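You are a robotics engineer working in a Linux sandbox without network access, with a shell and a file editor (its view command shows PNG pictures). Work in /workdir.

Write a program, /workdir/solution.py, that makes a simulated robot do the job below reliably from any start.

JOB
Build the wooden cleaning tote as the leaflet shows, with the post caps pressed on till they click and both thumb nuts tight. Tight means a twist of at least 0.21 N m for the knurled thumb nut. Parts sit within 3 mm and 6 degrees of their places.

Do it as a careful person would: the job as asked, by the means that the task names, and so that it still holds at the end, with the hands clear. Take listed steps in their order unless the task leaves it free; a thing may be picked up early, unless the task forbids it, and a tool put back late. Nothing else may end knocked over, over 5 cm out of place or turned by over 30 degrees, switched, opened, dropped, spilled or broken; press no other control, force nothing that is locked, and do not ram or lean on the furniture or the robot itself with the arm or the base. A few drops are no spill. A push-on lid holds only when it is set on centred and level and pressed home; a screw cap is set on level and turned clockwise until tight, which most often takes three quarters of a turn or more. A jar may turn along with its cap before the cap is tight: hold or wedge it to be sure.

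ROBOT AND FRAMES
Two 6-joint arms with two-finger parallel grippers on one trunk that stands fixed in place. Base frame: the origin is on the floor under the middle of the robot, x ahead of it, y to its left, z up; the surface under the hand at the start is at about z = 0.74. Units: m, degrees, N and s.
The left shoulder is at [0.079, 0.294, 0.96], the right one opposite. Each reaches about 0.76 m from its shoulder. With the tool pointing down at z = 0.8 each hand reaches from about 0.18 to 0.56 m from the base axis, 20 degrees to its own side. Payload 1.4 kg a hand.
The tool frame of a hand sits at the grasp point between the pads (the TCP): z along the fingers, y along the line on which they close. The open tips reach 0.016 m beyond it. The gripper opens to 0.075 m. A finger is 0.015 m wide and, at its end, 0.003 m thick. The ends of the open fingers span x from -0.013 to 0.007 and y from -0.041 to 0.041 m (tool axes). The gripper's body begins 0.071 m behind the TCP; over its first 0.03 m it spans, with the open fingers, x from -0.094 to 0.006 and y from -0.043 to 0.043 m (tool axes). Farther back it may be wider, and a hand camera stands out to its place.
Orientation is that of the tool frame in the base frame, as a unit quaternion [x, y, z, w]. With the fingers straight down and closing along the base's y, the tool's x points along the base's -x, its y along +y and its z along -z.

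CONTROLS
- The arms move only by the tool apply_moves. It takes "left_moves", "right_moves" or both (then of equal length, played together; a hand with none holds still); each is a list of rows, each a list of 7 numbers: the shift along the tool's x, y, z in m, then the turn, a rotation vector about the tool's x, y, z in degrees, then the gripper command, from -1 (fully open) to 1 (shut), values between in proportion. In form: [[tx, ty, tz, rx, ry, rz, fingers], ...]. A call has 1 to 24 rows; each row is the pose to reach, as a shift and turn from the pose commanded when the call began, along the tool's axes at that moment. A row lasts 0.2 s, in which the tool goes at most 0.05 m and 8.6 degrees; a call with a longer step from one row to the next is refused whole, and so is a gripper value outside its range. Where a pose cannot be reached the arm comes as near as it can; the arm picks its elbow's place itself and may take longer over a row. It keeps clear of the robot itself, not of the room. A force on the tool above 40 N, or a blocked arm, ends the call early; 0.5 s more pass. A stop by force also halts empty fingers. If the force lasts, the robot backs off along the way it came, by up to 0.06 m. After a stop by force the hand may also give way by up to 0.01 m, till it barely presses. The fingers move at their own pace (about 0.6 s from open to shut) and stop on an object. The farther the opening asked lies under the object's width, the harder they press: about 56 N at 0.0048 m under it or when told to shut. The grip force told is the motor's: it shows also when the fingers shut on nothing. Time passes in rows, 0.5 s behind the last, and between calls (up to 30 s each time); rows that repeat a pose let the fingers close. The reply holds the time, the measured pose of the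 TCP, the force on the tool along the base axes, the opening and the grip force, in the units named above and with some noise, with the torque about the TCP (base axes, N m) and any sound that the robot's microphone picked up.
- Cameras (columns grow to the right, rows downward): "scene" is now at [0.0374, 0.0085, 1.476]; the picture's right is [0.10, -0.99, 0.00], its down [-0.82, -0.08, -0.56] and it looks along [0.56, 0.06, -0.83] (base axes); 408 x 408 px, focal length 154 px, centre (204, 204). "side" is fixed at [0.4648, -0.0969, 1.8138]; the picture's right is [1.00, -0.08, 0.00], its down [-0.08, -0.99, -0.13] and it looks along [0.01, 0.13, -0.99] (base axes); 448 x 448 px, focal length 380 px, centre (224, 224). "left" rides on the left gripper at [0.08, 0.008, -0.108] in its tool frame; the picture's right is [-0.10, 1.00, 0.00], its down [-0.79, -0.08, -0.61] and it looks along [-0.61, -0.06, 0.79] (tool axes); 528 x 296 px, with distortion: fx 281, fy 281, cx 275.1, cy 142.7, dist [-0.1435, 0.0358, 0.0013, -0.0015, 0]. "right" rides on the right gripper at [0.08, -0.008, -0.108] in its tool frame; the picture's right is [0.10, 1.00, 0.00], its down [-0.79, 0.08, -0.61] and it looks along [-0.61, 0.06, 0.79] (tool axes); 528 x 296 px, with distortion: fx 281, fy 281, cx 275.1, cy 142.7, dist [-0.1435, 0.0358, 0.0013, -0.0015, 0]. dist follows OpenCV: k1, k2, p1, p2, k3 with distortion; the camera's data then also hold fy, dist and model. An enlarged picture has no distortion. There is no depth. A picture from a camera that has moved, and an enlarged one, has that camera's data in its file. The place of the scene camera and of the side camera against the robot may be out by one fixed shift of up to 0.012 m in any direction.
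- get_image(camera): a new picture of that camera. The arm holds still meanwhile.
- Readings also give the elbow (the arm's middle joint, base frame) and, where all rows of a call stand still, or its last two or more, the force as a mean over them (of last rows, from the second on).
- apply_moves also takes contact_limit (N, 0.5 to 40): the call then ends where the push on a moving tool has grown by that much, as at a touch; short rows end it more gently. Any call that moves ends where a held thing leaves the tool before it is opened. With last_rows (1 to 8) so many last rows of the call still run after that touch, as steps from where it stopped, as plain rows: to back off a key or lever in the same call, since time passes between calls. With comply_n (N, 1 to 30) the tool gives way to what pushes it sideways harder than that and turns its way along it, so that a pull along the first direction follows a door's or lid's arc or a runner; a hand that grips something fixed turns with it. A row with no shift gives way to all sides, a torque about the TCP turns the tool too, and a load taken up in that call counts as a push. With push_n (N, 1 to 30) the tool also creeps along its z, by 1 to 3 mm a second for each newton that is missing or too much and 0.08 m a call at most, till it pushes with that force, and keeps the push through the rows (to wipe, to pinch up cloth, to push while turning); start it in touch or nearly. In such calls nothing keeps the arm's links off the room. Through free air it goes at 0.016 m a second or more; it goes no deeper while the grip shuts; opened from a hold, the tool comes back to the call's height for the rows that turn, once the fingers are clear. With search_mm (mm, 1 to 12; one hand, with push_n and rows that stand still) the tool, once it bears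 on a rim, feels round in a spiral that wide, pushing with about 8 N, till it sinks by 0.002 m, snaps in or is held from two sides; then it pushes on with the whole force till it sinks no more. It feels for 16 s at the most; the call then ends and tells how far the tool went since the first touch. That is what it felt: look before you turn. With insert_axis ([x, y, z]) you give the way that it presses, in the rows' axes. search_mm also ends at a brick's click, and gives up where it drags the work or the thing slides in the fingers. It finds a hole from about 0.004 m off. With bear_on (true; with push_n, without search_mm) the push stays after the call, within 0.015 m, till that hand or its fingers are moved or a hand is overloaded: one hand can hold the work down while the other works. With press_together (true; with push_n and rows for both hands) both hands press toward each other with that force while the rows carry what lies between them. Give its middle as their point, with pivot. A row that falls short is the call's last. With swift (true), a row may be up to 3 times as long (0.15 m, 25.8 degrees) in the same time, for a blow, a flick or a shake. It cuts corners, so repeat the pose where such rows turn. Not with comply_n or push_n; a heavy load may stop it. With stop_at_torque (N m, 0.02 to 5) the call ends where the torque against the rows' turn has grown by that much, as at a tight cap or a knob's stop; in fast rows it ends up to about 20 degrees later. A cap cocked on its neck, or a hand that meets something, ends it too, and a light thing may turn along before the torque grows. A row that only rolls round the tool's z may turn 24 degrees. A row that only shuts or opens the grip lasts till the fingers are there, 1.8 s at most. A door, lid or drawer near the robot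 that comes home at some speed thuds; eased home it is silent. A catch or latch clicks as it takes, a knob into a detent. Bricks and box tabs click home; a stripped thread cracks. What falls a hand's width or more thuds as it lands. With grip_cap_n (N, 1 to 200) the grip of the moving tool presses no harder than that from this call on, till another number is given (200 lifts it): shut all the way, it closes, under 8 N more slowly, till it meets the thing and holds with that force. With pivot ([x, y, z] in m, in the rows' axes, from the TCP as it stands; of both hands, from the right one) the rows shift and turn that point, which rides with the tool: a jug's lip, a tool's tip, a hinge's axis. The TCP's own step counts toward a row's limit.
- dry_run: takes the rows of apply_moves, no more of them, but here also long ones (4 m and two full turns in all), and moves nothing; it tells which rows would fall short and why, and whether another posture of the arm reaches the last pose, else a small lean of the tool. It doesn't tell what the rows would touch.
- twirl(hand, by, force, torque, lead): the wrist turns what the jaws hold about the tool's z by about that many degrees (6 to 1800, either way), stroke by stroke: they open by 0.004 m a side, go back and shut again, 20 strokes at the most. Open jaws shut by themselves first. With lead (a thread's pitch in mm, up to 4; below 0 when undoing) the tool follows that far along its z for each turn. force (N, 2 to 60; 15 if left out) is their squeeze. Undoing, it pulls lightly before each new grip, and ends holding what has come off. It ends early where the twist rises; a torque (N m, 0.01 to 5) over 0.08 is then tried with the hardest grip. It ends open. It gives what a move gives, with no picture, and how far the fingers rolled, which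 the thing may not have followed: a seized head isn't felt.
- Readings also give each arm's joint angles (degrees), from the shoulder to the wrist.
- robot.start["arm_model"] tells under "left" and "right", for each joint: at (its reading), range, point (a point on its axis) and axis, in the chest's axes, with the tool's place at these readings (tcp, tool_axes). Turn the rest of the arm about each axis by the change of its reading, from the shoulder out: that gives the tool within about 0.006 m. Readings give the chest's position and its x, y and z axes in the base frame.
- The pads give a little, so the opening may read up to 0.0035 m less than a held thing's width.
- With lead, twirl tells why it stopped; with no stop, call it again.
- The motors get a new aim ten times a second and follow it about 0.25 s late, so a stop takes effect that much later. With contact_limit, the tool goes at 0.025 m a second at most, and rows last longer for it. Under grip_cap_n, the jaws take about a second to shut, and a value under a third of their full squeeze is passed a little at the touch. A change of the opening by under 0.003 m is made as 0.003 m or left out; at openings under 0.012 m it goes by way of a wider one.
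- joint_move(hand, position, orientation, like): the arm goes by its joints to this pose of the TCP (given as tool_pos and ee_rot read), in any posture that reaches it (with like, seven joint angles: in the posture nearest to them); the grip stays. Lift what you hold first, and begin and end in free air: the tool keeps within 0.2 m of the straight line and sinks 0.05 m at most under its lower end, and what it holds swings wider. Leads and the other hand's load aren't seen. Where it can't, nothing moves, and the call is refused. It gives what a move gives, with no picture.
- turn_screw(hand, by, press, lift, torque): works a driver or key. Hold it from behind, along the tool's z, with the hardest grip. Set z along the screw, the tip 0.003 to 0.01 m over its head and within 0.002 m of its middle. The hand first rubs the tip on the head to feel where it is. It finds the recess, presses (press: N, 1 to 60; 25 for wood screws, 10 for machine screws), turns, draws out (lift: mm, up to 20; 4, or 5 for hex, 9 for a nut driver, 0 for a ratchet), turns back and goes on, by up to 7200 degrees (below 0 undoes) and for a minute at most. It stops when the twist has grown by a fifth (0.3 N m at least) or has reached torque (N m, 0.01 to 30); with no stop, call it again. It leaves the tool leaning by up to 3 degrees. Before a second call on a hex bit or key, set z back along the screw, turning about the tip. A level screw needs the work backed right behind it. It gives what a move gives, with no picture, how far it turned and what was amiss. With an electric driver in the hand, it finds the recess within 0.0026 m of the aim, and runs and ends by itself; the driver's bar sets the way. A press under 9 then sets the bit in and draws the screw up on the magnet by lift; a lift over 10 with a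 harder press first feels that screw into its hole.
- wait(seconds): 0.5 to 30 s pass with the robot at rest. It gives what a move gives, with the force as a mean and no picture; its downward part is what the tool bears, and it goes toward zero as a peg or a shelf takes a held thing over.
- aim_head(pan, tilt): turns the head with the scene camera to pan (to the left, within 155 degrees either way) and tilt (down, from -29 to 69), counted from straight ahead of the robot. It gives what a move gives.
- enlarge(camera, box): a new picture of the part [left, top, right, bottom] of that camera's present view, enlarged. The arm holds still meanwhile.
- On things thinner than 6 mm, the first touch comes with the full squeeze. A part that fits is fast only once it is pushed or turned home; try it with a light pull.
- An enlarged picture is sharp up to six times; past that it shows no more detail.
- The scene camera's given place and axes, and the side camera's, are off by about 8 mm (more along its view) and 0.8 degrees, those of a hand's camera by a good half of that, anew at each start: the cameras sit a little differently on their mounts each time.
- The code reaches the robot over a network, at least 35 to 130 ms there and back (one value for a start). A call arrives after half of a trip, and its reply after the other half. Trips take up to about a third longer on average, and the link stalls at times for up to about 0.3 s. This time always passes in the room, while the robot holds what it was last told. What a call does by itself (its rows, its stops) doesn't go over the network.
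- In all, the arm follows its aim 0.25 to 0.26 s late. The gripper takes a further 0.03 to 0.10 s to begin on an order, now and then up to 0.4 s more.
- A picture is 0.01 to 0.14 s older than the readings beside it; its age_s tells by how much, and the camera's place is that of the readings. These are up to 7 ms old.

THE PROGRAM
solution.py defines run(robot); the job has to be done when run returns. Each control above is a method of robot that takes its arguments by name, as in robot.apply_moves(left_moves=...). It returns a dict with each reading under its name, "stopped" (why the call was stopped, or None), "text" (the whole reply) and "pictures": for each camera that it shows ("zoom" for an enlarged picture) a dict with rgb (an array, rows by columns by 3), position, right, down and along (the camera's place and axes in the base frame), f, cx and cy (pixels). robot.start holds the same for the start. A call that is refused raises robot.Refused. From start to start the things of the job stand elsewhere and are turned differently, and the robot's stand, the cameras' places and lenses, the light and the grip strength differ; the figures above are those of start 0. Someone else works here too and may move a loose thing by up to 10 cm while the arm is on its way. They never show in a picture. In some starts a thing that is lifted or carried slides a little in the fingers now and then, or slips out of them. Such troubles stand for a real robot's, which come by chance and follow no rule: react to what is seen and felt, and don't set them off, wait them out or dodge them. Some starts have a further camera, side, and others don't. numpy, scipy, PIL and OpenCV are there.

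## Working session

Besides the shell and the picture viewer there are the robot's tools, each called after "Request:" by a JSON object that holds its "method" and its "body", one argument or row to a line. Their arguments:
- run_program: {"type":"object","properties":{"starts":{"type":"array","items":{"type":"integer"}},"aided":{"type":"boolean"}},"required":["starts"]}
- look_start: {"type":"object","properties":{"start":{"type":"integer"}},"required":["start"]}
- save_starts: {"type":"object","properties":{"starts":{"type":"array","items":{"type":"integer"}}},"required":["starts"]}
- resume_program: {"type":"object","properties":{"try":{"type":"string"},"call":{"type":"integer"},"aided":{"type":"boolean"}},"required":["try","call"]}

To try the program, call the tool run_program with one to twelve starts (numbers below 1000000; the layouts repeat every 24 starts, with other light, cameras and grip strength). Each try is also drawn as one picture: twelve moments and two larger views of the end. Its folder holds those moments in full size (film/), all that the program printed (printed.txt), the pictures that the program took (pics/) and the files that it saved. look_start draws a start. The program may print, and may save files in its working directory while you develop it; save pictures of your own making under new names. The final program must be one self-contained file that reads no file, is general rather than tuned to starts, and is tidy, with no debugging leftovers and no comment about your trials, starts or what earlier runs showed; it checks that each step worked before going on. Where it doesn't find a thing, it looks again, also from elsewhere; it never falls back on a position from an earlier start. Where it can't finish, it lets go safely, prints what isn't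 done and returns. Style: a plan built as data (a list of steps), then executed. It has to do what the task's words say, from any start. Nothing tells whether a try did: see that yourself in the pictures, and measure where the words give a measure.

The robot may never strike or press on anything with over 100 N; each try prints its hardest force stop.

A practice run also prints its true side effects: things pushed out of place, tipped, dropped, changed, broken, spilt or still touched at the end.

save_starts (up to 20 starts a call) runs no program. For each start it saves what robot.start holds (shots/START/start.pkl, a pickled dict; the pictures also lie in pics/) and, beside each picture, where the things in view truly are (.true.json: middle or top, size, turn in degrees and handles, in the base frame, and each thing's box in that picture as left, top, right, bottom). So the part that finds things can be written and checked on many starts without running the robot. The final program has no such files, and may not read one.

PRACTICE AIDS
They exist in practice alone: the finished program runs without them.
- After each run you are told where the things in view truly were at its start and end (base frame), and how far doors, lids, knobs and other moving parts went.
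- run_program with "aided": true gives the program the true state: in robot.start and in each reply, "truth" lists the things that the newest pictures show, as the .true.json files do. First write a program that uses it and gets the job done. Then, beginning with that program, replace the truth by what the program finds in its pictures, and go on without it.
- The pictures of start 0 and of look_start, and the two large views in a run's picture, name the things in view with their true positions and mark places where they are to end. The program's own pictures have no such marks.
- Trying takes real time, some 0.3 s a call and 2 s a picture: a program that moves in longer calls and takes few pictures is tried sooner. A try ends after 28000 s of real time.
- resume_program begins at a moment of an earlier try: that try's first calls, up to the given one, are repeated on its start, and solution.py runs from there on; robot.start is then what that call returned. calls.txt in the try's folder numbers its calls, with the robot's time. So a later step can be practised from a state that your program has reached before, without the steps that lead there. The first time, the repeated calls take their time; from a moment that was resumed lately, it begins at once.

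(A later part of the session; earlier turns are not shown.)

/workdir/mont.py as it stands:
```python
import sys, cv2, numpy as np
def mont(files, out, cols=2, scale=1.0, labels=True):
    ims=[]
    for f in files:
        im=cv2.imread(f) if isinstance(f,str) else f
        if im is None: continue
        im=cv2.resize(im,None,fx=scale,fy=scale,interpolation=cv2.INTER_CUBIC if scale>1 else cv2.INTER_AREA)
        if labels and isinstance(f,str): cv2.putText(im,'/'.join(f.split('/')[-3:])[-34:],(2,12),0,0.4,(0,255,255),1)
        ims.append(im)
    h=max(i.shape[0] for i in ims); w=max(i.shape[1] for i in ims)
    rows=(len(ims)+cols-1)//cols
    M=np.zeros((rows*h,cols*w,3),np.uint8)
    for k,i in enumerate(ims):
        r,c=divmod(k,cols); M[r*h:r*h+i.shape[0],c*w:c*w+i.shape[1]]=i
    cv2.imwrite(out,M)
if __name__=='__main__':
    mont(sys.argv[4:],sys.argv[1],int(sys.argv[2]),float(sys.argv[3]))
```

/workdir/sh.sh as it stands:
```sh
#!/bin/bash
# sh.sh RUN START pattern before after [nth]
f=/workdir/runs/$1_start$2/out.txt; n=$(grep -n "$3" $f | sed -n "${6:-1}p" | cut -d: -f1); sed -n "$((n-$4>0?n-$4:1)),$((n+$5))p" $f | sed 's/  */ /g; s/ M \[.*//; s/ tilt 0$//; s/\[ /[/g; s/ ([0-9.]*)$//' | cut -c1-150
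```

```bash
cd /workdir && grep -n "" runs/027_start35/out.txt | awk -F'[][]' '{split($2,a," "); if (a[1]>=820 && a[1]<=850) print}' | cut -c1-200 | head -50; echo ...; awk -F'[][]' '{split($2,a," "); if (a[1]>=960 && a[1]<=1060) print}' runs/027_start35/out.txt | grep -v "route room\|find nut False" | cut -c1-190 | head -70
```

```text
1027:[ 820 1245]     .4 [ 0.4 -0.1 14.6  0.4 -0.4 14.6] lag [0.  0.4 4.3] F [ 2.4  2.4 -0.1] M [  0. -20.  20.]
1028:[ 820 1245]  lower bar True 14.6 (0.0)
1029:[ 821 1247]     .4 [ 0.2 -0.4  1.1  0.2 -0.5  1.7] lag [0.2 0.5 1. ] F [1.9 1.6 2.5] M [10. 50.  0.]
1030:[ 821 1247]  lower bar True 1.4 (0.0)
1031:[ 822 1248]     .1 [ 0.2 -0.1  1.3  0.2 -0.2  1.9] lag [0.  0.5 3.5] F [-0.3  0.  -1.1] M [ 0. 20. 40.]
1032:[ 823 1249]  grip 41.9 (0.0)
1033:[ 825 1251]   see#314 base True s0.71 e700 su2 tier0/1 brown d [ 1.4 -1.1  0.6 -0.2  0.  -0.2] 
1034:[ 825 1251]   see#315 bar True s0.93 e329 su1 tier0/1 brown d [0.3 0.1 0.  0.3 0.6 0.3] 
1035:[ 825 1251]  check_seat bar [ 0.1 -0.2  0.1]  (0.4)
1036:[ 825 1251] STEP screw on the thumb nut 1 real 1743 cpu 144
1037:[ 825 1251]  carry 0.3 right (0.2)
1038:[ 825 1251]   route room 40 mid 31 29 via [35 27 79 79  8 67 26 24 98 74  1 62]
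1039:[ 826 1255]  swing r p[ 331. -156.  804.] q[ 27.  18. 125.  26.   8.  43.] (0.2)
1040:[ 827 1255]   see#316 nut True s0.87 e168 su1 tier0/1 yellow d [ 1.6 -0.3 -0.1 -0.  -0.2 -0.2] 
1041:[ 827 1255]   see#317 base True s0.69 e501 su6 tier0/3 blue d [ 0.3  0.6 -0.  -0.  -0.1 -0.3] 
1042:[ 827 1255]   see#318 nut True s0.85 e126 su1 tier0/1 yellow d [ 0.2  0.1 -0.1  0.1  0.1  0.1] 
1043:[ 828 1255]   see#319 nut True s0.80 e315 su3 tier0/1 yellow d [-0.7  0.4  0.3 -0.   0.   0.2] 
1044:[ 828 1255]  settle True [-1.5  1.7  3.4] (0.0)
1045:[ 830 1260]  settle True [-0.2  0.3  0.6] (0.0)
1046:[ 831 1261]  grip 26.2 (0.0)
1047:[ 832 1261]   see#320 nut True s0.78 e268 su0 tier0/3 yellow d [-0.  -0.1  0.8 -0.   0.3  0. ] 
1048:[ 833 1264] REPLY apply_moves stopped in row 7 (right hand): the held thing left the tool; the commanded pose is now the measured one ['stopped in row 7 (right hand): the held thing left the tool
1049:[ 833 1264] PRINT screw on the thumb nut 1: the arm was stopped in row 7 (right hand): the held thing left the tool; the commanded pose is now the measured one 
1050:[ 834 1265]  grip 16.0 (0.0)
1051:[ 835 1268]   route room 40 mid 40 40 via [-10   2 106  65   7  28 -47   0 107  70   3  14]
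1052:[ 836 1273]  swing r p[  78. -514.  977.] q[-87.  -3. 107.  75.  -3.   1.] (0.0)
1053:[ 844 1273]   see#321 base True s0.70 e2802 su3 tier1/3 wood d [ 0.1  0.2  0.2 -0.   0.4  0.3] 
1054:[ 844 1273]   see#322 leaflet True s0.91 e568 su1 tier0/1 None d [-0.2  0.   0.1 -0.   0.1  0. ] 
1055:[ 844 1273]   see#323 rack True s0.76 e2078 su0 tier0/1 None d [ 0.  0. -0. -0. -0.  0.] 
1056:[ 844 1273]   see#324 nut True s0.77 e91 su0 tier0/1 yellow d [ 0.  -0.  -0.1  0.   0.   0. ] 
1057:[ 844 1273]  find nut False  (0.1)
1058:[ 844 1273]  find nut False  (0.1)
1059:[ 844 1273]  survey missing ['nut'] (1.7)
1060:[ 844 1273]   route room 40 mid 40 40 via [ 31  -3 112  71  -6  30 -23  -3 116  67 -13  59]
1061:[ 846 1285]  swing l p[214.  80. 953.] q[-77.  -4. 120.  61. -18.  82.] (0.0)
1062:[ 847 1285]  find nut False  (0.1)
1063:[ 847 1285]   see#325 nut True s0.81 e74 su0 tier0/1 yellow d [ 0.1  0.3  0.1  0.1 -0.  -0. ] 
1064:[ 847 1285]  find nut True [ 339.9 -140.8  751.9] (0.4)
1065:[ 847 1285]   route room 40 mid 40 40 via [-68  11 100  66 -10  71 -60  24  80  68   0  54]
1066:[ 848 1289]  swing l p[340. -54. 951.] q[-52.  36.  62.  66.  11.  32.] (0.0)
1067:[ 849 1289]   see#326 nut True s0.77 e69 su1 tier0/1 yellow d [ 3.2 -1.5  0.7 -0.1  0.   0.3] 
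1068:[ 849 1289]  recover missing [] (2.5)
1069:[ 849 1289]  carry 0.3 right (0.1)
1070:[ 849 1289]   route room 40 mid 40 40 via [ 4  5 81 79  3 30 49  8 97 79  2 24]
...
[ 960 1514]  grip 49.8 (0.0)
[ 962 1522]  turn_once False n31 (0.1)
[ 963 1522]   see#353 base True s0.65 e1410 su0 tier0/3 brown d [-0.3 -0.2  0.7 -0.   0.1 -0.1] 
[ 963 1522]   see#354 nut True s0.81 e264 su5 tier0/1 yellow d [-0.1 -0.1 -1.2  0.1 -0.   0.1] 
[ 963 1522]  sight h 1.7 yaw 77.3 [357.3  35.8] (0.7)
[ 964 1524]  settle True [-0.2 -0.2  0.2] (0.0)
[ 965 1524]  grip 26.7 (0.0)
[ 967 1532] REPLY apply_moves stopped in row 7 (left hand): the torque grew by the amount asked; the commanded pose is now the measured one ['stopped in row 7 (left hand): the torque grew by
[ 967 1532]     turned True Mz -0.07 F [-4.6  5.2  1. ] lag 0.0 q6 95.7
[ 971 1537]  prove True Mz 0.45 F [-0.3 -1.4  3.3] lag 3.0 q6 98.2 (0.0)
[ 973 1539]  grip 49.8 (0.0)
[ 973 1539]  turn_once True n31 (0.1)
[ 974 1541] STEP screw on the thumb nut 2 real 2096 cpu 159
[ 974 1541]  carry inf None (0.0)
[ 974 1541]  ferry nut [ 338.9 -140.3] inf None None (0.2)
[ 974 1541]  hindrance nut by None (0.0)
[ 974 1541] PRINT screw on the thumb nut 2: there is no way to get at a nut 
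[ 977 1551]  swing l p[ 78. 514. 980.] q[ 88.  -5. 108.  73.   2.  -5.] (0.1)
[ 985 1551]   see#355 base True s0.70 e2848 su5 tier0/3 wood d [-1.1  0.7 -0.1 -0.1 -0.2 -0.2] 
[ 985 1551]   see#356 leaflet True s0.91 e569 su1 tier0/1 None d [-0.2  0.   0.1  0.   0.1  0. ] 
[ 985 1551]   see#357 rack True s0.76 e2074 su0 tier0/1 None d [-0.  0. -0. -0.  0. -0.] 
[ 985 1551]  survey missing ['nut'] (2.1)
[ 987 1560]  swing l p[253. 182. 935.] q[-31. -14. 125.  57.  14.  51.] (0.0)
[ 989 1563]  swing l p[432. 169. 923.] q[-23.  33.  72.  70.   2.  32.] (0.0)
[ 991 1566]  swing l p[250. 231. 952.] q[-41.   0. 116.  74. -13.  40.] (0.0)
[ 993 1569]  swing l p[443. 401. 907.] q[22. 29. 83. 68. 31. 92.] (0.0)
[ 995 1573]  swing l p[216. 452. 948.] q[ 39.  -6. 116.  66.   2.  32.] (0.0)
[ 997 1577]  swing l p[477. 482. 947.] q[ 12.  32.  74.  65. -18.  96.] (0.0)
[1000 1584]  swing l p[ 80. 517. 978.] q[ 86.  -4. 108.  72.   1.  -6.] (0.0)
[1002 1590]  swing r p[ 225. -186.  921.] q[ 40.  -6. 123.  62.  -2. -32.] (0.0)
[1004 1594]  swing r p[ 480. -225.  908.] q[  3.  34.  77.  66. -32. -84.] (0.0)
[1006 1597]  swing r p[ 260. -300.  943.] q[ 27. -13. 130.  67.  17. -75.] (0.0)
[1008 1601]  swing r p[ 346. -306.  906.] q[ -5. -11. 133.  28. -12. -16.] (0.0)
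[1009 1601]   see#358 nut True s0.73 e99 su1 tier0/1 yellow d [-0.2 -0.7  0.8  0.  -0.2  0.1] 
[1009 1601]  find nut True [ 342.4 -138.3  751.6] (0.3)
[1010 1604]  swing r p[ 272. -261.  901.] q[  9. -13. 133.  50. -14. -47.] (0.0)
[1011 1604]   see#359 nut True s0.79 e105 su2 tier0/1 yellow d [ 2.2 -1.5  0.3  0.1  0.2  0.3] 
[1011 1604]  recover missing [] (3.7)
[1011 1604]  carry inf None (0.0)
[1011 1604]  ferry nut [ 342.4 -137.6] inf None None (0.2)
[1011 1604]  hindrance nut by None (0.0)
[1011 1604] PRINT screw on the thumb nut 2: there is no way to get at a nut 
[1013 1612]  swing r p[  81. -512.  978.] q[-86.  -3. 108.  75.  -3.   1.] (0.0)
[1021 1612]   see#360 base True s0.71 e2869 su1 tier0/3 wood d [ 0.  -0.   0.  -0.  -0.1  0. ] 
[1021 1612]   see#361 leaflet True s0.92 e575 su1 tier0/1 None d [-0.2  0.   0.1  0.   0.   0. ] 
[1021 1612]   see#362 rack True s0.76 e2064 su0 tier0/1 None d [ 0.  0. -0. -0. -0.  0.] 
[1021 1612]  survey missing ['nut'] (2.3)
[1022 1621]  swing l p[220. 107. 954.] q[-47.   3. 107.  67.   2. -23.] (0.0)
[1024 1625]  swing l p[500. 108. 947.] q[-35.  40.  63.  70. -18.  95.] (0.0)
[1027 1634]  swing l p[244. 243. 945.] q[ 11. -11. 127.  68.  19. -69.] (0.1)
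[1029 1637]  swing l p[401. 227. 935.] q[-11.  12.  99.  54.  -8. -48.] (0.0)
[1031 1640]  swing l p[254. 355. 922.] q[ 28. -13. 129.  60.   1. -69.] (0.0)
[1033 1643]  swing l p[397. 405. 934.] q[ 19.  13.  99.  51.  -1. -19.] (0.0)
[1035 1646]  swing l p[ 82. 518. 978.] q[ 86.  -5. 109.  71.   1.  -6.] (0.0)
[1036 1651]  swing r p[ 270. -126.  952.] q[ 18.   3. 113.  67. -22.  80.] (0.0)
[1038 1656]  swing r p[ 431. -173.  922.] q[ 21.  36.  70.  73.  -3. -36.] (0.0)
[1041 1664]  swing r p[ 241. -307.  950.] q[-34. -16. 130.  72. -21.  72.] (0.0)
[1043 1667]  swing r p[ 419. -209.  937.] q[13. 19. 90. 62. 10. 61.] (0.0)
[1045 1671]  swing r p[ 299. -365.  921.] q[-26.  -5. 122.  62.  -2.  95.] (0.0)
[1047 1675]  swing r p[ 391. -428.  936.] q[-23.  14.  97.  53.  -4.  -4.] (0.0)
[1048 1675]  recover missing ['nut'] (4.3)
[1048 1675] PRINT screw on the thumb nut 2: no thumb nut 2 is to be seen 
[1050 1680]  swing r p[  81. -516.  978.] q[-87.  -2. 107.  75.  -3.   1.] (0.0)
[1058 1680]   see#363 base True s0.71 e2903 su0 tier0/3 wood d [ 0.  0.  0. -0. -0.  0.] 
[1058 1680]   see#364 leaflet True s0.92 e577 su1 tier0/1 None d [-0.2  0.   0.1  0.   0.   0. ] 
[1058 1680]   see#365 rack True s0.75 e2034 su0 tier0/1 None d [-0.  0. -0. -0.  0. -0.] 
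[1058 1680]  survey missing ['nut'] (1.7)
[1060 1690]  swing l p[286. 220. 910.] q[ -8.  -6. 126.  60.  32.  92.] (0.0)
```

```bash
cd /workdir && cat src/60_choose.py
```

```text
# ----------------------------------------------------------------- choices

def hold(tilt, pad, lowest):
    """The tool's pose on a part: a point (x, z) of the pads on the part's axis, the fingertips at a height."""
    T = pointing(np.zeros(3), 0, tilt * DEG) @ shift(-pad[0] * MM, 0, -pad[1] * MM)
    tips = apply(T, np.array([(7, 0, 16), (-4, 0, 15)]) * MM)
    return raised(T, lowest * MM - tips[:, 2].min())


def turns(count):
    return turn("z", np.arange(count) * 2 * np.pi / count)


def tilt_cost(holds):
    return (np.arccos(np.clip(-holds[:, 2, 2], -1, 1)) / (30 * DEG)) ** 2


class Handling:
    """How a kind of part is taken and put in.  Sizes are given in mm.

    The first `exact` holds serve for assembly, the rest for moving it about.  Entry is the height
    over its seat at which it meets its opening, release the greatest at which it may be let go.
    """

    def __init__(self, width, opening, lift, entry, release, symmetry, two_sided, holds, exact):
        self.width, self.opening, self.lift, self.entry, self.release = np.array(
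            [width, opening, lift, entry, release]) * MM
        self.turns = turns(symmetry)
        self.alike = np.concatenate([self.turns, self.turns @ turn("x", np.pi)]) if two_sided else self.turns
        self.holds, self.exact = np.array(holds), exact


TILTS = (0, 15, -15, 30, -28, 42)
# Tilts, and places along a panel from which the hand's camera still sees its lower corner.
PANEL_HOLDS = ((0, -8), (15, -16), (30, -25), (-15, 0), (-30, 0))
HANDLING = {
    "post": Handling(24, 46, 50, 87, 8, 4, True, [hold(t, (-3, 2), 12) for t in (0, 15, 30, -15)]
                     + [hold(t, (1, 9), 16) for t in (45, 60, -30, -45)], 4),
    "panel": Handling(4, 24, 85, 75, 52, 2, False,
                      [shift(x * MM) @ hold(t, (-3, 2), 13) for t, x in PANEL_HOLDS], 5),
    "cap": Handling(28, 50, 45, 7, 7, 24, False, [hold(t, (0, 9), -8) for t in TILTS], 2),
    "nut": Handling(28, 50, 45, 9.5, 8, 24, False, [hold(t, (0, 9), -3) for t in TILTS], 2),
    "bar": Handling(26, 48, 45, 25, 8, 2, True,
                    [shift(x) @ hold(t, (0, 9), -4.5) for x in (0, -0.04, 0.04, -0.06) for t in TILTS], 3),
}
PILLAR_OPENING, RAIL_OPENING = 0.04, 0.029
STROKE_STEP, SHORTEST_STROKE = 7.5 * DEG, 6
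DEAD_END = 12
# Turns of the tool about its pads, for parts that it cannot meet squarely; they turn along as the fingers shut.
SKEWS = np.array([shift(z=9 * MM) @ turn("x", a * DEG) @ turn("z", b * DEG) @ shift(z=-9 * MM)
                  for a in (0, -13, 13) for b in (0, -13, 13)])

# A way to carry a part: its grasp (the tool in the part's frame) and the hold that this amounts to.
Carry = namedtuple("Carry", "cost arm thing grasp hold")
NO_CARRY = Carry(np.inf, None, None, None, None)
# A way to move a fixture: its grasp, the poses that it passes, and the loose parts in its way.
Haul = namedtuple("Haul", "cost arm grasp path blockers")


def outline(shape, T):
    """Points round the area that a shape covers, seen from above; T may be a stack of poses."""
    (x0, y0, _), (x1, y1, _) = shape.bounds()
    corners = np.array([(x0, y0, 0), (x1, y0, 0), (x1, y1, 0), (x0, y1, 0)])
    return apply(T, np.linspace(corners, np.roll(corners, -1, 0), 8, endpoint=False).reshape(-1, 3))[..., :2]


class Ground:
    """A map of the distance to the nearest of some convex areas, and to the table's edge if that is given."""

    CORNER, CELL = np.array([0.0, -0.8]), 2 * MM

    def __init__(self, areas, table_edges=None):
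        free = np.ones((800, 450), np.uint8)
        if table_edges is not None:
            places = np.stack(np.meshgrid(np.arange(450), np.arange(800)), -1) * self.CELL + self.CORNER
            free[(places @ table_edges[:, :2].T + table_edges[:, 2]).max(-1) > 0.02] = 0
        for points in areas:
            cv2.fillConvexPoly(free, cv2.convexHull(self.cells(points.reshape(-1, 2))), 0)
        self.distances = cv2.distanceTransform(free, cv2.DIST_L2, 5) * self.CELL

    def cells(self, points):
        return np.round((points - self.CORNER) / self.CELL).astype(np.int32)

    def clearance(self, points):
        """The least distance over the last but one axis of the points."""
        cells = np.clip(self.cells(points), 0, (449, 799))
        return self.distances[cells[..., 1], cells[..., 0]].min(-1)


def grid(xs, ys, yaws):
    """Poses on the table, by place and heading."""
    x, y = np.meshgrid(xs, ys)
    return shift(x.reshape(-1, 1), y.reshape(-1, 1)) @ turn("z", np.asarray(yaws))


class Planner:
    """Chooses arms, grasps and places by the effort that they take.

    Areas in `reserved` are kept free, and grasps in `setbacks` have failed before.
    """

    def __init__(self, world, arms):
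        self.world, self.arms = world, arms
        self.reserved, self.setbacks = [], []

    @contextmanager
    def keeping_free(self, area):
        self.reserved.append(area)
        try:
            yield
        finally:
            self.reserved.pop()

    def qualms(self, side, T):
        """A cost for each earlier failure of an arm at about these tool poses."""
        return sum(1.5 * (norm(T[..., :3, 3] - U[:3, 3]) < 0.012) * ((T * U)[..., :3, :3].sum((-1, -2)) > 2.85)
                   for failed, U in self.setbacks if failed == side)

    def loose(self, kind=None, colour=None):
        """The known parts that are still to be put in; one whose colour has not been seen may have any."""
        return [t for t in self.world.things if t.kind in HANDLING and t.known() and t.parent is not self.world.base
                and kind in (None, t.kind) and (colour is None or t.colour in (None, colour))]

    def strewn(self):
        return [part for part in self.loose() if part.parent is self.world.table]

    def picks(self, arm, thing, skews=SKEWS[:1], where=None, but=(), extra=()):
        """For each hold the least effort of taking a part, and the grasp for that.

        The part may be thought elsewhere, some things away, and extra (shape, pose) obstacles there.
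        """
        way, where = HANDLING[thing.kind], self.world.squared(thing) if where is None else where
        T = where @ way.alike[:, None] @ way.holds[:, None, None] @ skews
        square = np.broadcast_to((np.abs(T[..., :1, 2, 1]) < 0.12) & (T[..., :1, 2, 2] < -0.4), T.shape[:3])
        tips = apply(T, np.vstack(finger_points(FINGER_BACK[1:2], way.opening)) * MM)[..., 2].min(-1)
        T = raised(T, np.maximum(self.world.table.world()[2, 3] + 2.2 * MM - tips, 0))
        space = Space(self.world, arm.tool, way.opening, but=[thing, *but])
        space.obstacles += extra
        cost = np.full(square.shape, np.inf)
        cost[square] = space.effort(T[square], np.array([0, 0.2, 0.5, 1]) * way.lift)
        cost = (cost + self.qualms(arm.side, T) + 12 * norm(skews[:, :3, :3] - np.eye(3)).sum(1)).reshape(len(T), -1)
        best = T.reshape(len(T), -1, 4, 4)[np.arange(len(T)), cost.argmin(1)]
        return cost.min(1) + tilt_cost(way.holds) + 15 * np.abs(way.holds[:, 0, 3]), inverse(where) @ best

    def easiest_pick(self, part, **supposing):
        options = [Carry(cost, arm, part, grasp, None) for arm in self.arms
                   for cost, grasp in zip(*self.picks(arm, part, SKEWS, **supposing))]
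        return min(options, key=lambda carry: carry.cost)

    def hemmed_in(self, seats):
        """The parts that would be hard to get at beside the finished tote."""
        base, parts = self.world.base, self.strewn()
        tote = [(KINDS[seat.kind].shape, base.world() @ seat.T) for seat in seats]
        near = [part for part in parts if norm(part.world()[:2, 3] - base.world()[:2, 3]) < 0.33]
        return [part for part in near if self.easiest_pick(part, but=parts, extra=tote).cost
                > 0.7 + self.easiest_pick(part, but=[*parts, base, *self.world.children(base)]).cost]

    def hindrance(self, part):
        """The thing that has to make way for a part to be taken, if any helps, and the area that the hand needs."""
        base, place = self.world.base, part.world()[:2, 3]
        near = sorted((t for t in self.strewn() if t is not part and norm(t.world()[:2, 3] - place) < 0.2),
                      key=lambda t: norm(t.world()[:2, 3] - place))
        tote = [base, *self.world.children(base)]
        for groups in ([[t] for t in near], [near, tote], [near + tote]):
            options = [(self.easiest_pick(part, but=group), group[0]) for group in groups if group]
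            carry, thing = min(options, key=lambda option: option[0].cost, default=(NO_CARRY, None))
            if np.isfinite(carry.cost):
                space = carry.arm.space(HANDLING[part.kind].opening)
                centres = space.centres(backward(carry.arm.side, part.world() @ carry.grasp))
                return thing, centres[centres[:, 2] < TABLE_Z + 0.2, :2]
        return None, None

    def placings(self, arm, seat, holds, part=None):
        """For each hold the least effort of putting a part in its seat, and the turn in the seat for that."""
        way = HANDLING[seat.kind]
        place, grasps = self.world.fixture(seat).world() @ seat.T, way.turns[None] @ holds[:, None]
        space, top = Space(self.world, arm.tool, way.width + 0.016, but=[part]), way.entry + 0.025
        cost = np.maximum(space.effort(place @ grasps, np.linspace(way.release, top, 4), 0.012),
                          np.min([space.reach(place @ offsets[0] @ grasps, [top]) for offsets in seat.ways_in], 0) / 2)
        cost += np.minimum(space.effort(place @ grasps, [8 * MM], 0.012), 1)
        return cost.min(1), way.turns[cost.argmin(1)]

    def seat_costs(self, arm, seat):
        way = HANDLING[seat.kind]
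        return np.r_[self.placings(arm, seat, way.holds[:way.exact])[0], np.full(len(way.holds) - way.exact, np.inf)]

    def carry(self, seat, parts):
        """The easiest way to bring one of some parts straight to a seat."""
        found = [NO_CARRY]
        for arm in self.arms:
            placing = self.seat_costs(arm, seat)
            for thing in parts if np.isfinite(placing).any() else ():
                picking, grasps = self.picks(arm, thing)
                k = np.argmin(picking + placing)
                found.append(Carry(picking[k] + placing[k], arm, thing, grasps[k], HANDLING[seat.kind].holds[k]))
        return min(found, key=lambda carry: carry.cost)

    def spots(self, thing):
        """Free poses on the table for a part, by place and by twelve headings, and a cost for their lack of room."""
        others = [footprint(t) for t in self.world.things if t.known() and t is not thing and t.kind != "stand"
                  and not isinstance(t.parent, Tool)]
        ground = Ground(others + self.reserved, self.world.table_edges)
        T = grid(np.arange(0.27, 0.59, 0.02), np.arange(-0.56, 0.57, 0.025), np.arange(12) * 30 * DEG)
        room = ground.clearance(outline(thing.shape, T))
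        cost = np.where(room > 0.022, 2 * np.maximum(1 - room / 0.06, 0) ** 2, np.inf)
        some = np.isfinite(cost).any(1)
        return self.world.table.world() @ T[some] @ KINDS[thing.kind].rests[0].T, cost[some]

    def ferry(self, thing, seat=None, held=None):
        """A way to set a part upright on a free spot from which it can go on to a seat, and that spot."""
        way = HANDLING[thing.kind]
        spots, spot_costs = self.spots(thing)
        onward, later, options = np.full(spot_costs.shape, np.inf), {}, []
        for arm in self.arms:
            space = arm.space(way.opening, [thing])
            reach = np.array([space.reach(spots @ T, (0, way.lift)) for T in way.holds])
            later[arm] = self.seat_costs(arm, seat) if seat else np.where(np.arange(len(reach)) < way.exact, 0, np.inf)
            onward = np.minimum(onward, (reach + (later[arm] + tilt_cost(way.holds))[:, None, None]).min(0))
            if held is None:
                options += [(Carry(cost, arm, thing, grasp, T), costs) for cost, grasp, T, costs
                            in zip(*self.picks(arm, thing, SKEWS), way.holds, reach) if np.isfinite(cost)]
            elif held is arm:
                T = inverse(thing.T)
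                options.append((Carry(0, arm, thing, T, T), space.reach(spots @ T, (0, way.lift))))
        step = max(1, 12 // len(way.turns))
        onward = np.minimum(np.min([np.roll(onward, k, 1) for k in range(0, 12, step)], 0), DEAD_END)
        spot_costs = spot_costs + 2 * norm(spots[..., :2, 3] - thing.world()[:2, 3])
        guesses = np.array([carry.cost + costs + spot_costs + onward for carry, costs in options] + [spot_costs + np.inf])
        best, best_spot = NO_CARRY, None
        for _ in range(40):
            k, *at = np.unravel_index(guesses.argmin(), guesses.shape)
            if guesses.min() >= best.cost - 0.2:
                break
            carry, spot = options[k][0], spots[tuple(at)]
            space = Space(self.world, carry.arm.tool, way.opening, but=[thing])
            setting = space.effort((spot @ carry.hold)[None], (0, way.lift / 2, way.lift))[0]
            going_on = min(DEAD_END, *((self.picks(arm, thing, where=spot)[0] + later[arm]).min() for arm in self.arms))
            cost = carry.cost + spot_costs[tuple(at)] + setting + going_on
            if cost < best.cost:
                best, best_spot = carry._replace(cost=cost), spot
            around = norm(spots[:, 0, :2, 3] - spot[:2, 3]) < 0.04
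            guesses[:, around] += min(max(going_on - onward[tuple(at)], 0), 1)
            guesses[k, around, at[1]] += 1
        return best, best_spot

    def supply(self, seat, parts):
        """The easiest way to get one of some parts to a seat: a carry, and a spot if it goes by way of one."""
        options = [(self.carry(seat, parts), None)]
        if options[0][0].cost > 2 and seat.kind != "panel":
            options += [self.ferry(part, seat) for part in parts]
        return min(options, key=lambda option: option[0].cost + 0.8 * (option[1] is not None))

    def haul(self, fixture, goal, grasps, opening, handle=None):
        """The easiest way to move the base or the rack along the table to a goal."""
        world, start = self.world, fixture.world()
        path = np.array([between(start, goal, share) for share in np.linspace(0, 1, 9)])
        fixed = [t for t in world.things if t.known() and t.kind in ("base", "rack", "leaflet") and t is not fixture]
        swept = outline(fixture.shape, path)
        room = Ground([footprint(t) for t in fixed]).clearance(swept)
        if room.min() < min(0.02, room[0] - 3 * MM, room[-1] - 3 * MM) or room[1:].min() <= 0:
            return Haul(np.inf, None, None, path, [])
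        lane = Ground([swept[k:k + 2] for k in range(8)])
        blockers = [t for t in self.strewn() if lane.clearance(footprint(t)) < 0.018]
        found = []
        for arm in self.arms:
            space = arm.space(opening, [handle])
            cost = np.max([space.reach(T @ grasps, (0, 0.04)) for T in path[::2]], 0) + tilt_cost(grasps)
            cost += self.qualms(arm.side, start @ grasps)
            easy = np.argsort(cost)[:12]
            cost = cost[easy] + space.effort(start @ grasps[easy], (0, 0.02, 0.04, 0.06), 0.01)
            found.append(Haul(cost.min() / 2 + 1.5 * len(blockers), arm, grasps[easy[cost.argmin()]], path, blockers))
        return min(found, key=lambda haul: haul.cost)

    def best_haul(self, fixture, goals, costs, *how):
        """Tries the goals from the cheapest on, while a better sum may still come."""
        best = Haul(np.inf, None, None, None, [])
        for k in np.argsort(costs)[:150]:
            if costs[k] >= best.cost:
                break
            haul = self.haul(fixture, goals[k], *how)
            if haul.cost + costs[k] < best.cost:
                best = haul._replace(cost=haul.cost + costs[k])
        if best.arm is None:
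            raise Trouble(f"there is no way to move the {fixture.kind}")
        return best

    def reach_costs(self, arm, kind, poses, heights):
        """The least strain of holding a part at each of some poses, in any hold that serves for assembly."""
        way, space = HANDLING[kind], arm.space()
        holds = way.holds[:way.exact]
        return np.min([space.reach(poses[:, None] @ way.turns[::1 + len(way.turns) // 20] @ T, heights).min(1) + cost
                       for T, cost in zip(holds, tilt_cost(holds))], 0)

    def work_costs(self, poses, seats):
        """How hard it is to fill the seats with the base at each of some poses."""
        total = np.zeros(len(poses))
        for seat in reversed(seats):
            ok, way, costs = np.isfinite(total), HANDLING[seat.kind], []
            parts = np.array([t.world() for t in self.loose(seat.kind, seat.colour)]).reshape(-1, 4, 4)
            for arm in self.arms:
                away = np.isinf(self.reach_costs(arm, seat.kind, parts, (0,))).mean() if len(parts) else 0
                fetching = (np.inf if away > 0.8 else 8 * away) if seat.kind == "panel" else away
                costs.append(fetching + self.reach_costs(arm, seat.kind, poses[ok] @ seat.T, (0, way.entry + 0.03)))
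            total[ok] += np.min(costs, 0)
        return total

    def base_haul(self, seats):
        """How to bring the base to where the arms can work on it; None if it stands well."""
        world, start = self.world, self.world.base.world()
        goals = world.table.world() @ grid(np.arange(0.32, 0.5, 0.015), np.arange(-0.22, 0.23, 0.02),
                                           heading(start) + np.arange(-90, 91, 15) * DEG).reshape(-1, 4, 4)
        fixed = [footprint(t) for t in world.things if t.known() and t.kind in ("rack", "leaflet")]
        room = Ground(fixed + self.reserved, world.table_edges).clearance(outline(world.base.shape, goals))
        goals, room = goals[room > 0.022], room[room > 0.022]
        costs = self.work_costs(goals, seats) + 3 * np.maximum(1 - room / 0.05, 0) ** 2
        costs += 3 * norm(goals[:, :2, 3] - start[:2, 3]) + 0.5 * np.abs(wrap(heading(goals) - heading(start)))
        grasps = np.concatenate([shift(x * MM, y * MM) @ turns(12) @ hold(tilt, (-3, 2), 124)
                                 for x, y in MIDDLES for tilt in (0, 15, 30, 45, 60)])
        haul = self.best_haul(world.base, goals, costs, grasps, PILLAR_OPENING)
        in_the_way = Ground(self.reserved[1:]).clearance(outline(world.base.shape, start)) < 0.015
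        return haul if in_the_way or haul.cost + 1 < self.work_costs(start[None], seats)[0] else None

    def rack_haul(self):
        """How to move the rack by one of its panels; None if all of them are within reach."""
        rack, way = self.world.rack, HANDLING["panel"]
        panels, start = self.world.children(rack), rack.world()
        moves = grid(np.arange(-0.2, 0.06, 0.0125), np.arange(-0.08, 0.081, 0.02), np.arange(-10, 11, 10) * DEG)
        goals = (shift(*start[:3, 3]) @ moves @ pose(rot=start[:3, :3])).reshape(-1, 4, 4)
        goals = np.concatenate([start[None], goals])
        costs = np.min([np.max([self.reach_costs(arm, "panel", goals @ panel.seat, (0, way.lift + 0.01))
                                for panel in panels], 0) for arm in self.arms], 0)
        nearest = np.min([(goals @ panel.seat)[:, 0, 3] for panel in panels], 0)
        costs += 150 * np.maximum(0.238 - nearest, 0)
        if costs[0] < 2:
            return None, None
        room = Ground([], self.world.table_edges).clearance(np.clip(outline(rack.shape, goals), (0.27, -1), (0.58, 1)))
        costs = np.where(room > 0.015, costs + 12 * norm(goals[:, :2, 3] - start[:2, 3]), np.inf)
        costs += 3 * np.abs(wrap(heading(goals) - heading(start)))
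        handle = min(panels, key=lambda panel: abs(panel.world()[0, 3] - 0.29))
        grasps = (handle.T @ way.turns[:, None] @ way.holds).reshape(-1, 4, 4)
        return self.best_haul(rack, goals, costs, grasps, way.opening, handle), handle

    def rack_return(self, home):
        """How to push the empty rack back to where it stood, by a pair of its rails."""
        steps = np.arange(-2, 3) * 0.0125
        moves = grid(steps, steps, np.arange(-8, 9, 8) * DEG).reshape(-1, 4, 4)
        costs = 100 * norm(moves[:, :2, 3]) + 3 * np.abs(heading(moves))
        goals = shift(*home[:3, 3]) @ moves @ pose(rot=home[:3, :3])
        grasps = np.concatenate([shift(0, y * MM) @ turns(2) @ hold(tilt, (0, 9), 15)
                                 for y in RACK_SLOTS for tilt in TILTS[:5]])
        return self.best_haul(self.world.rack, goals, costs, grasps, RAIL_OPENING)

    def stroke(self, arm, seat, hold):
        """The longest run of clockwise turns about a nut's seat that an arm can make with a hold."""
        base, way, offsets = self.world.base, HANDLING["nut"], turns(round(2 * np.pi / STROKE_STEP))[::-1]
        T = base.world() @ seat.T @ offsets @ hold
        space = Space(self.world, arm.tool, way.opening, but=[base, arm.load(), *self.world.children(base)])
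        easy, open_above = space.effort(T, (0, way.entry)) < 1.5, space.effort(T, [way.entry + 0.025]) < 3
        spans = [np.roll(easy, -k).argmin() * open_above[k] for k in range(len(T))]
        return np.roll(offsets, -np.argmax(spans), 0)[:max(spans)]

    def views(self, arm, point):
        """Tool poses from which the hand's camera sees a point, with their effort."""
        T = np.concatenate([pointing(point, np.arange(24) * 15 * DEG, tilt * DEG)
                            @ shift(distance * np.sin(angle) - 0.08, 0, 0.108 - distance * np.cos(angle))
                            for tilt in (-20, 0, 15, 30) for distance in (0.27, 0.34) for angle in (0.35, 0.55)])
        cost = arm.space(FULL_GAP).effort(T, wanted=0.06) + 20 * np.maximum(TABLE_Z + 0.16 - T[:, 2, 3], 0)
        back = inverse(self.world.stand.world())
        cost[STAND.hides((back @ T @ arm.mount)[:, :3, 3], apply(back, point), 0.01)] = np.inf
        return T[cost < 2.5], cost[cost < 2.5]
```

```bash
cd /workdir && python3 mont.py tmp/m.jpg 2 1 runs/027_start35/o0326.jpg runs/027_start35/o0359.jpg runs/027_start35/o0358.jpg runs/027_start35/o0320.jpg; ./sh.sh 027 40 "left the tool" 22 45 | grep -v "route room" | cut -c1-170
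```

```text
[347 537] .4 [-0.5 0.6 11.2] lag [1.3 2.3 -1.1] F [-0.5 -0.3 0.7]
[348 538] .4 [-0.6 0.6 1.5] lag [1.3 2.2 -1.4] F [0.2 -0.7 0.6]
[349 540] .4 [-0.5 0.4 -0.4] lag [1.5 2.3 -1. ] F [-0.4 -0.6 2.1]
[349 540] lower post True -0.4
[350 541] .2 [-0.2 -1.2 0.5] lag [2.9 2.7 3.3] F [0.3 1. -3.3]
[351 542] grip 40.0
[353 544] see#159 base True s0.85 e2103 su1 tier0/1 wood d [-0.5 -1.1 0.2 -0.1 -0. 0. ] 
[353 544] see#160 post True s0.84 e514 su1 tier0/1 None d [0.1 -0.2 -0.3 0. -0.2 -1.5] 
[353 544] check_seat post [0.2 0.1 -0.3]
[353 544] STEP lay out the parts that the tote would hem in real 833 cpu 88
[353 544] hemmed_in [('nut', array([289., 242.]))]
[353 544] ferry nut [289.2 241.7] 0.8 left [510. 165.]
[354 555] swing l p[290. 241. 813.] q[-14. 4. 140. 33. 18. 91.]
[355 555] see#161 nut True s0.82 e145 su1 tier0/1 yellow d [-0.3 2.5 0.8 0.3 -0.1 0.1] 
[355 555] see#162 base True s0.77 e785 su13 tier0/1 wood d [-2.2 -1.8 -2.7 -0.3 0.2 -0.2] 
[355 555] see#163 rack True s0.75 e202 su9 tier0/1 None d [-0.7 -2.7 -1.2 -0.2 -0.2 0.3] 
[356 555] see#164 nut True s0.76 e282 su3 tier0/1 yellow d [-0.1 0.1 0.3 -0. -0. -0. ] 
[357 556] settle True [-1.8 -0.3 2.6]
[359 560] settle True [-0.5 0. -0.4]
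[360 561] grip 26.7
[361 561] see#165 nut True s0.85 e307 su0 tier0/3 yellow d [0.8 -0.1 0.2 -0.1 0.3 0. ] 
[362 563] REPLY apply_moves stopped in row 7 (left hand): the held thing left the tool; the commanded pose is now the measured one ['stopped in row 7 
[362 563] PRINT lay out the parts that the tote would hem in: the arm was stopped in row 7 (left hand): the held thing left the tool; the commanded po
[363 564] grip 16.0
[366 575] swing l p[81. 514. 975.] q[87. -4. 109. 71. 4. 1.]
[374 575] see#166 base True s0.67 e2419 su4 tier1/3 wood d [1.2 0.6 0.8 0.1 0. 0.3] 
[374 575] see#167 leaflet True s0.89 e413 su0 tier0/1 None d [-0.2 -0. 0.1 -0. 0.1 -0. ] 
[374 575] see#168 rack True s0.72 e1952 su0 tier0/3 None d [0. -0. 0. 0. 0. 0.] 
[374 575] see#169 bar True s0.84 e297 su0 tier0/1 brown d [0.1 0.1 -0.1 -0. 0.1 0. ] 
[374 575] see#170 nut True s0.84 e105 su0 tier0/1 yellow d [0. -0. -0. 0. 0. 0.] 
[374 575] see#171 cap True s0.84 e132 su0 tier0/1 brown d [0. -0. -0. 0. -0. 0.] 
[374 575] see#172 cap True s0.86 e120 su0 tier0/1 brown d [0. 0. -0. 0. -0. 0.] 
[374 575] see#173 cap True s0.86 e120 su0 tier0/1 brown d [0. -0. -0.1 -0. -0. 0. ] 
[374 575] see#174 cap True s0.83 e107 su0 tier0/1 brown d [0.1 -0. -0.1 -0. -0. 0. ] 
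[374 575] see#175 nut True s0.82 e107 su0 tier0/1 yellow d [-0. -0. -0.1 -0. -0. -0. ] 
[374 575] find nut True [327.2 230. 748.8]
[374 575] see#176 panel True s0.51 e108 su0 tier0/1 white d [-0. 0. 0. 0. 0.1 -0. ] 
[374 575] see#177 panel True s0.91 e302 su1 tier0/1 blue d [-0. -0. -0.1 -0. -0. 0. ] 
[374 575] see#178 panel True s0.92 e299 su1 tier0/1 white d [-0. 0.1 -0.2 0. -0. 0. ] 
[374 575] see#179 panel True s0.91 e284 su2 tier0/1 white d [-0. 0.2 -0.1 0. -0.1 0. ] 
[374 575] see#180 panel True s0.51 e93 su1 tier0/1 wood d [-0. -0.1 -0. -0.2 -0. 0.1] 
[374 575] see#181 panel True s0.47 e75 su2 tier0/1 white d [-0.2 -0. -0. -0. 0.1 0.2] 
[374 575] see#182 panel True s0.90 e258 su1 tier0/1 white d [-0.1 0.1 -0. -0. -0.1 -0. ] 
[374 575] survey missing []
[374 575] recover missing []
[374 575] hemmed_in [('nut', array([327., 230.]))]
[374 575] ferry nut [327.2 230. ] 0.7 left [510. 165.]
[376 592] swing l p[330. 230. 810.] q[-14. 13. 130. 34. -11. -90.]
[377 592] see#183 nut True s0.76 e96 su22 tier0/1 yellow d [-1.3 2.2 -2.8 0.3 0.1 -0.1] 
[377 592] see#184 base True s0.75 e437 su21 tier0/1 None d [-0.8 -1.5 -0.8 0.1 0.3 -0.2] 
[377 592] see#185 rack True s0.50 e662 su5 tier1/3 None d [-1. -0.5 0.8 -0.1 -0.1 -0.4] 
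[378 592] see#186 nut True s0.71 e229 su5 tier0/1 yellow d [-0.1 -0.5 -0.3 0. 0. 0. ] 
[379 594] settle True [-0.2 -0.7 1.4]
[382 599] settle True [-1.1 0.1 -0.9]
[383 600] grip 25.7
[384 600] see nut None
[386 602] see#188 nut True s0.59 e164 su0 tier1/3 yellow d [1.2 -0. -2.8 -0.2 -0.6 -0. ] 
[388 610] swing l p[512. 171. 814.] q[-16. 49. 71. 52. 16. 73.]
[389 610] see#189 nut True s0.61 e179 su0 tier0/3 yellow d [0. -0. -0. -0.1 -0. -0. ] 
[391 612] settle True [0.5 -0.5 1.7 0.6 -0.5 1.7]
[393 615] grip 49.8
[395 617] see#190 nut True s0.74 e237 su13 tier0/1 yellow d [-0.9 0.1 -6.4 -0.6 0.5 -0. ] 
[395 617] best_haul base 3.3 left [350.8 42.6] -> [350. 80.] turn 0 blockers []
[395 617] STEP put in the yellow divider real 918 cpu 106
```

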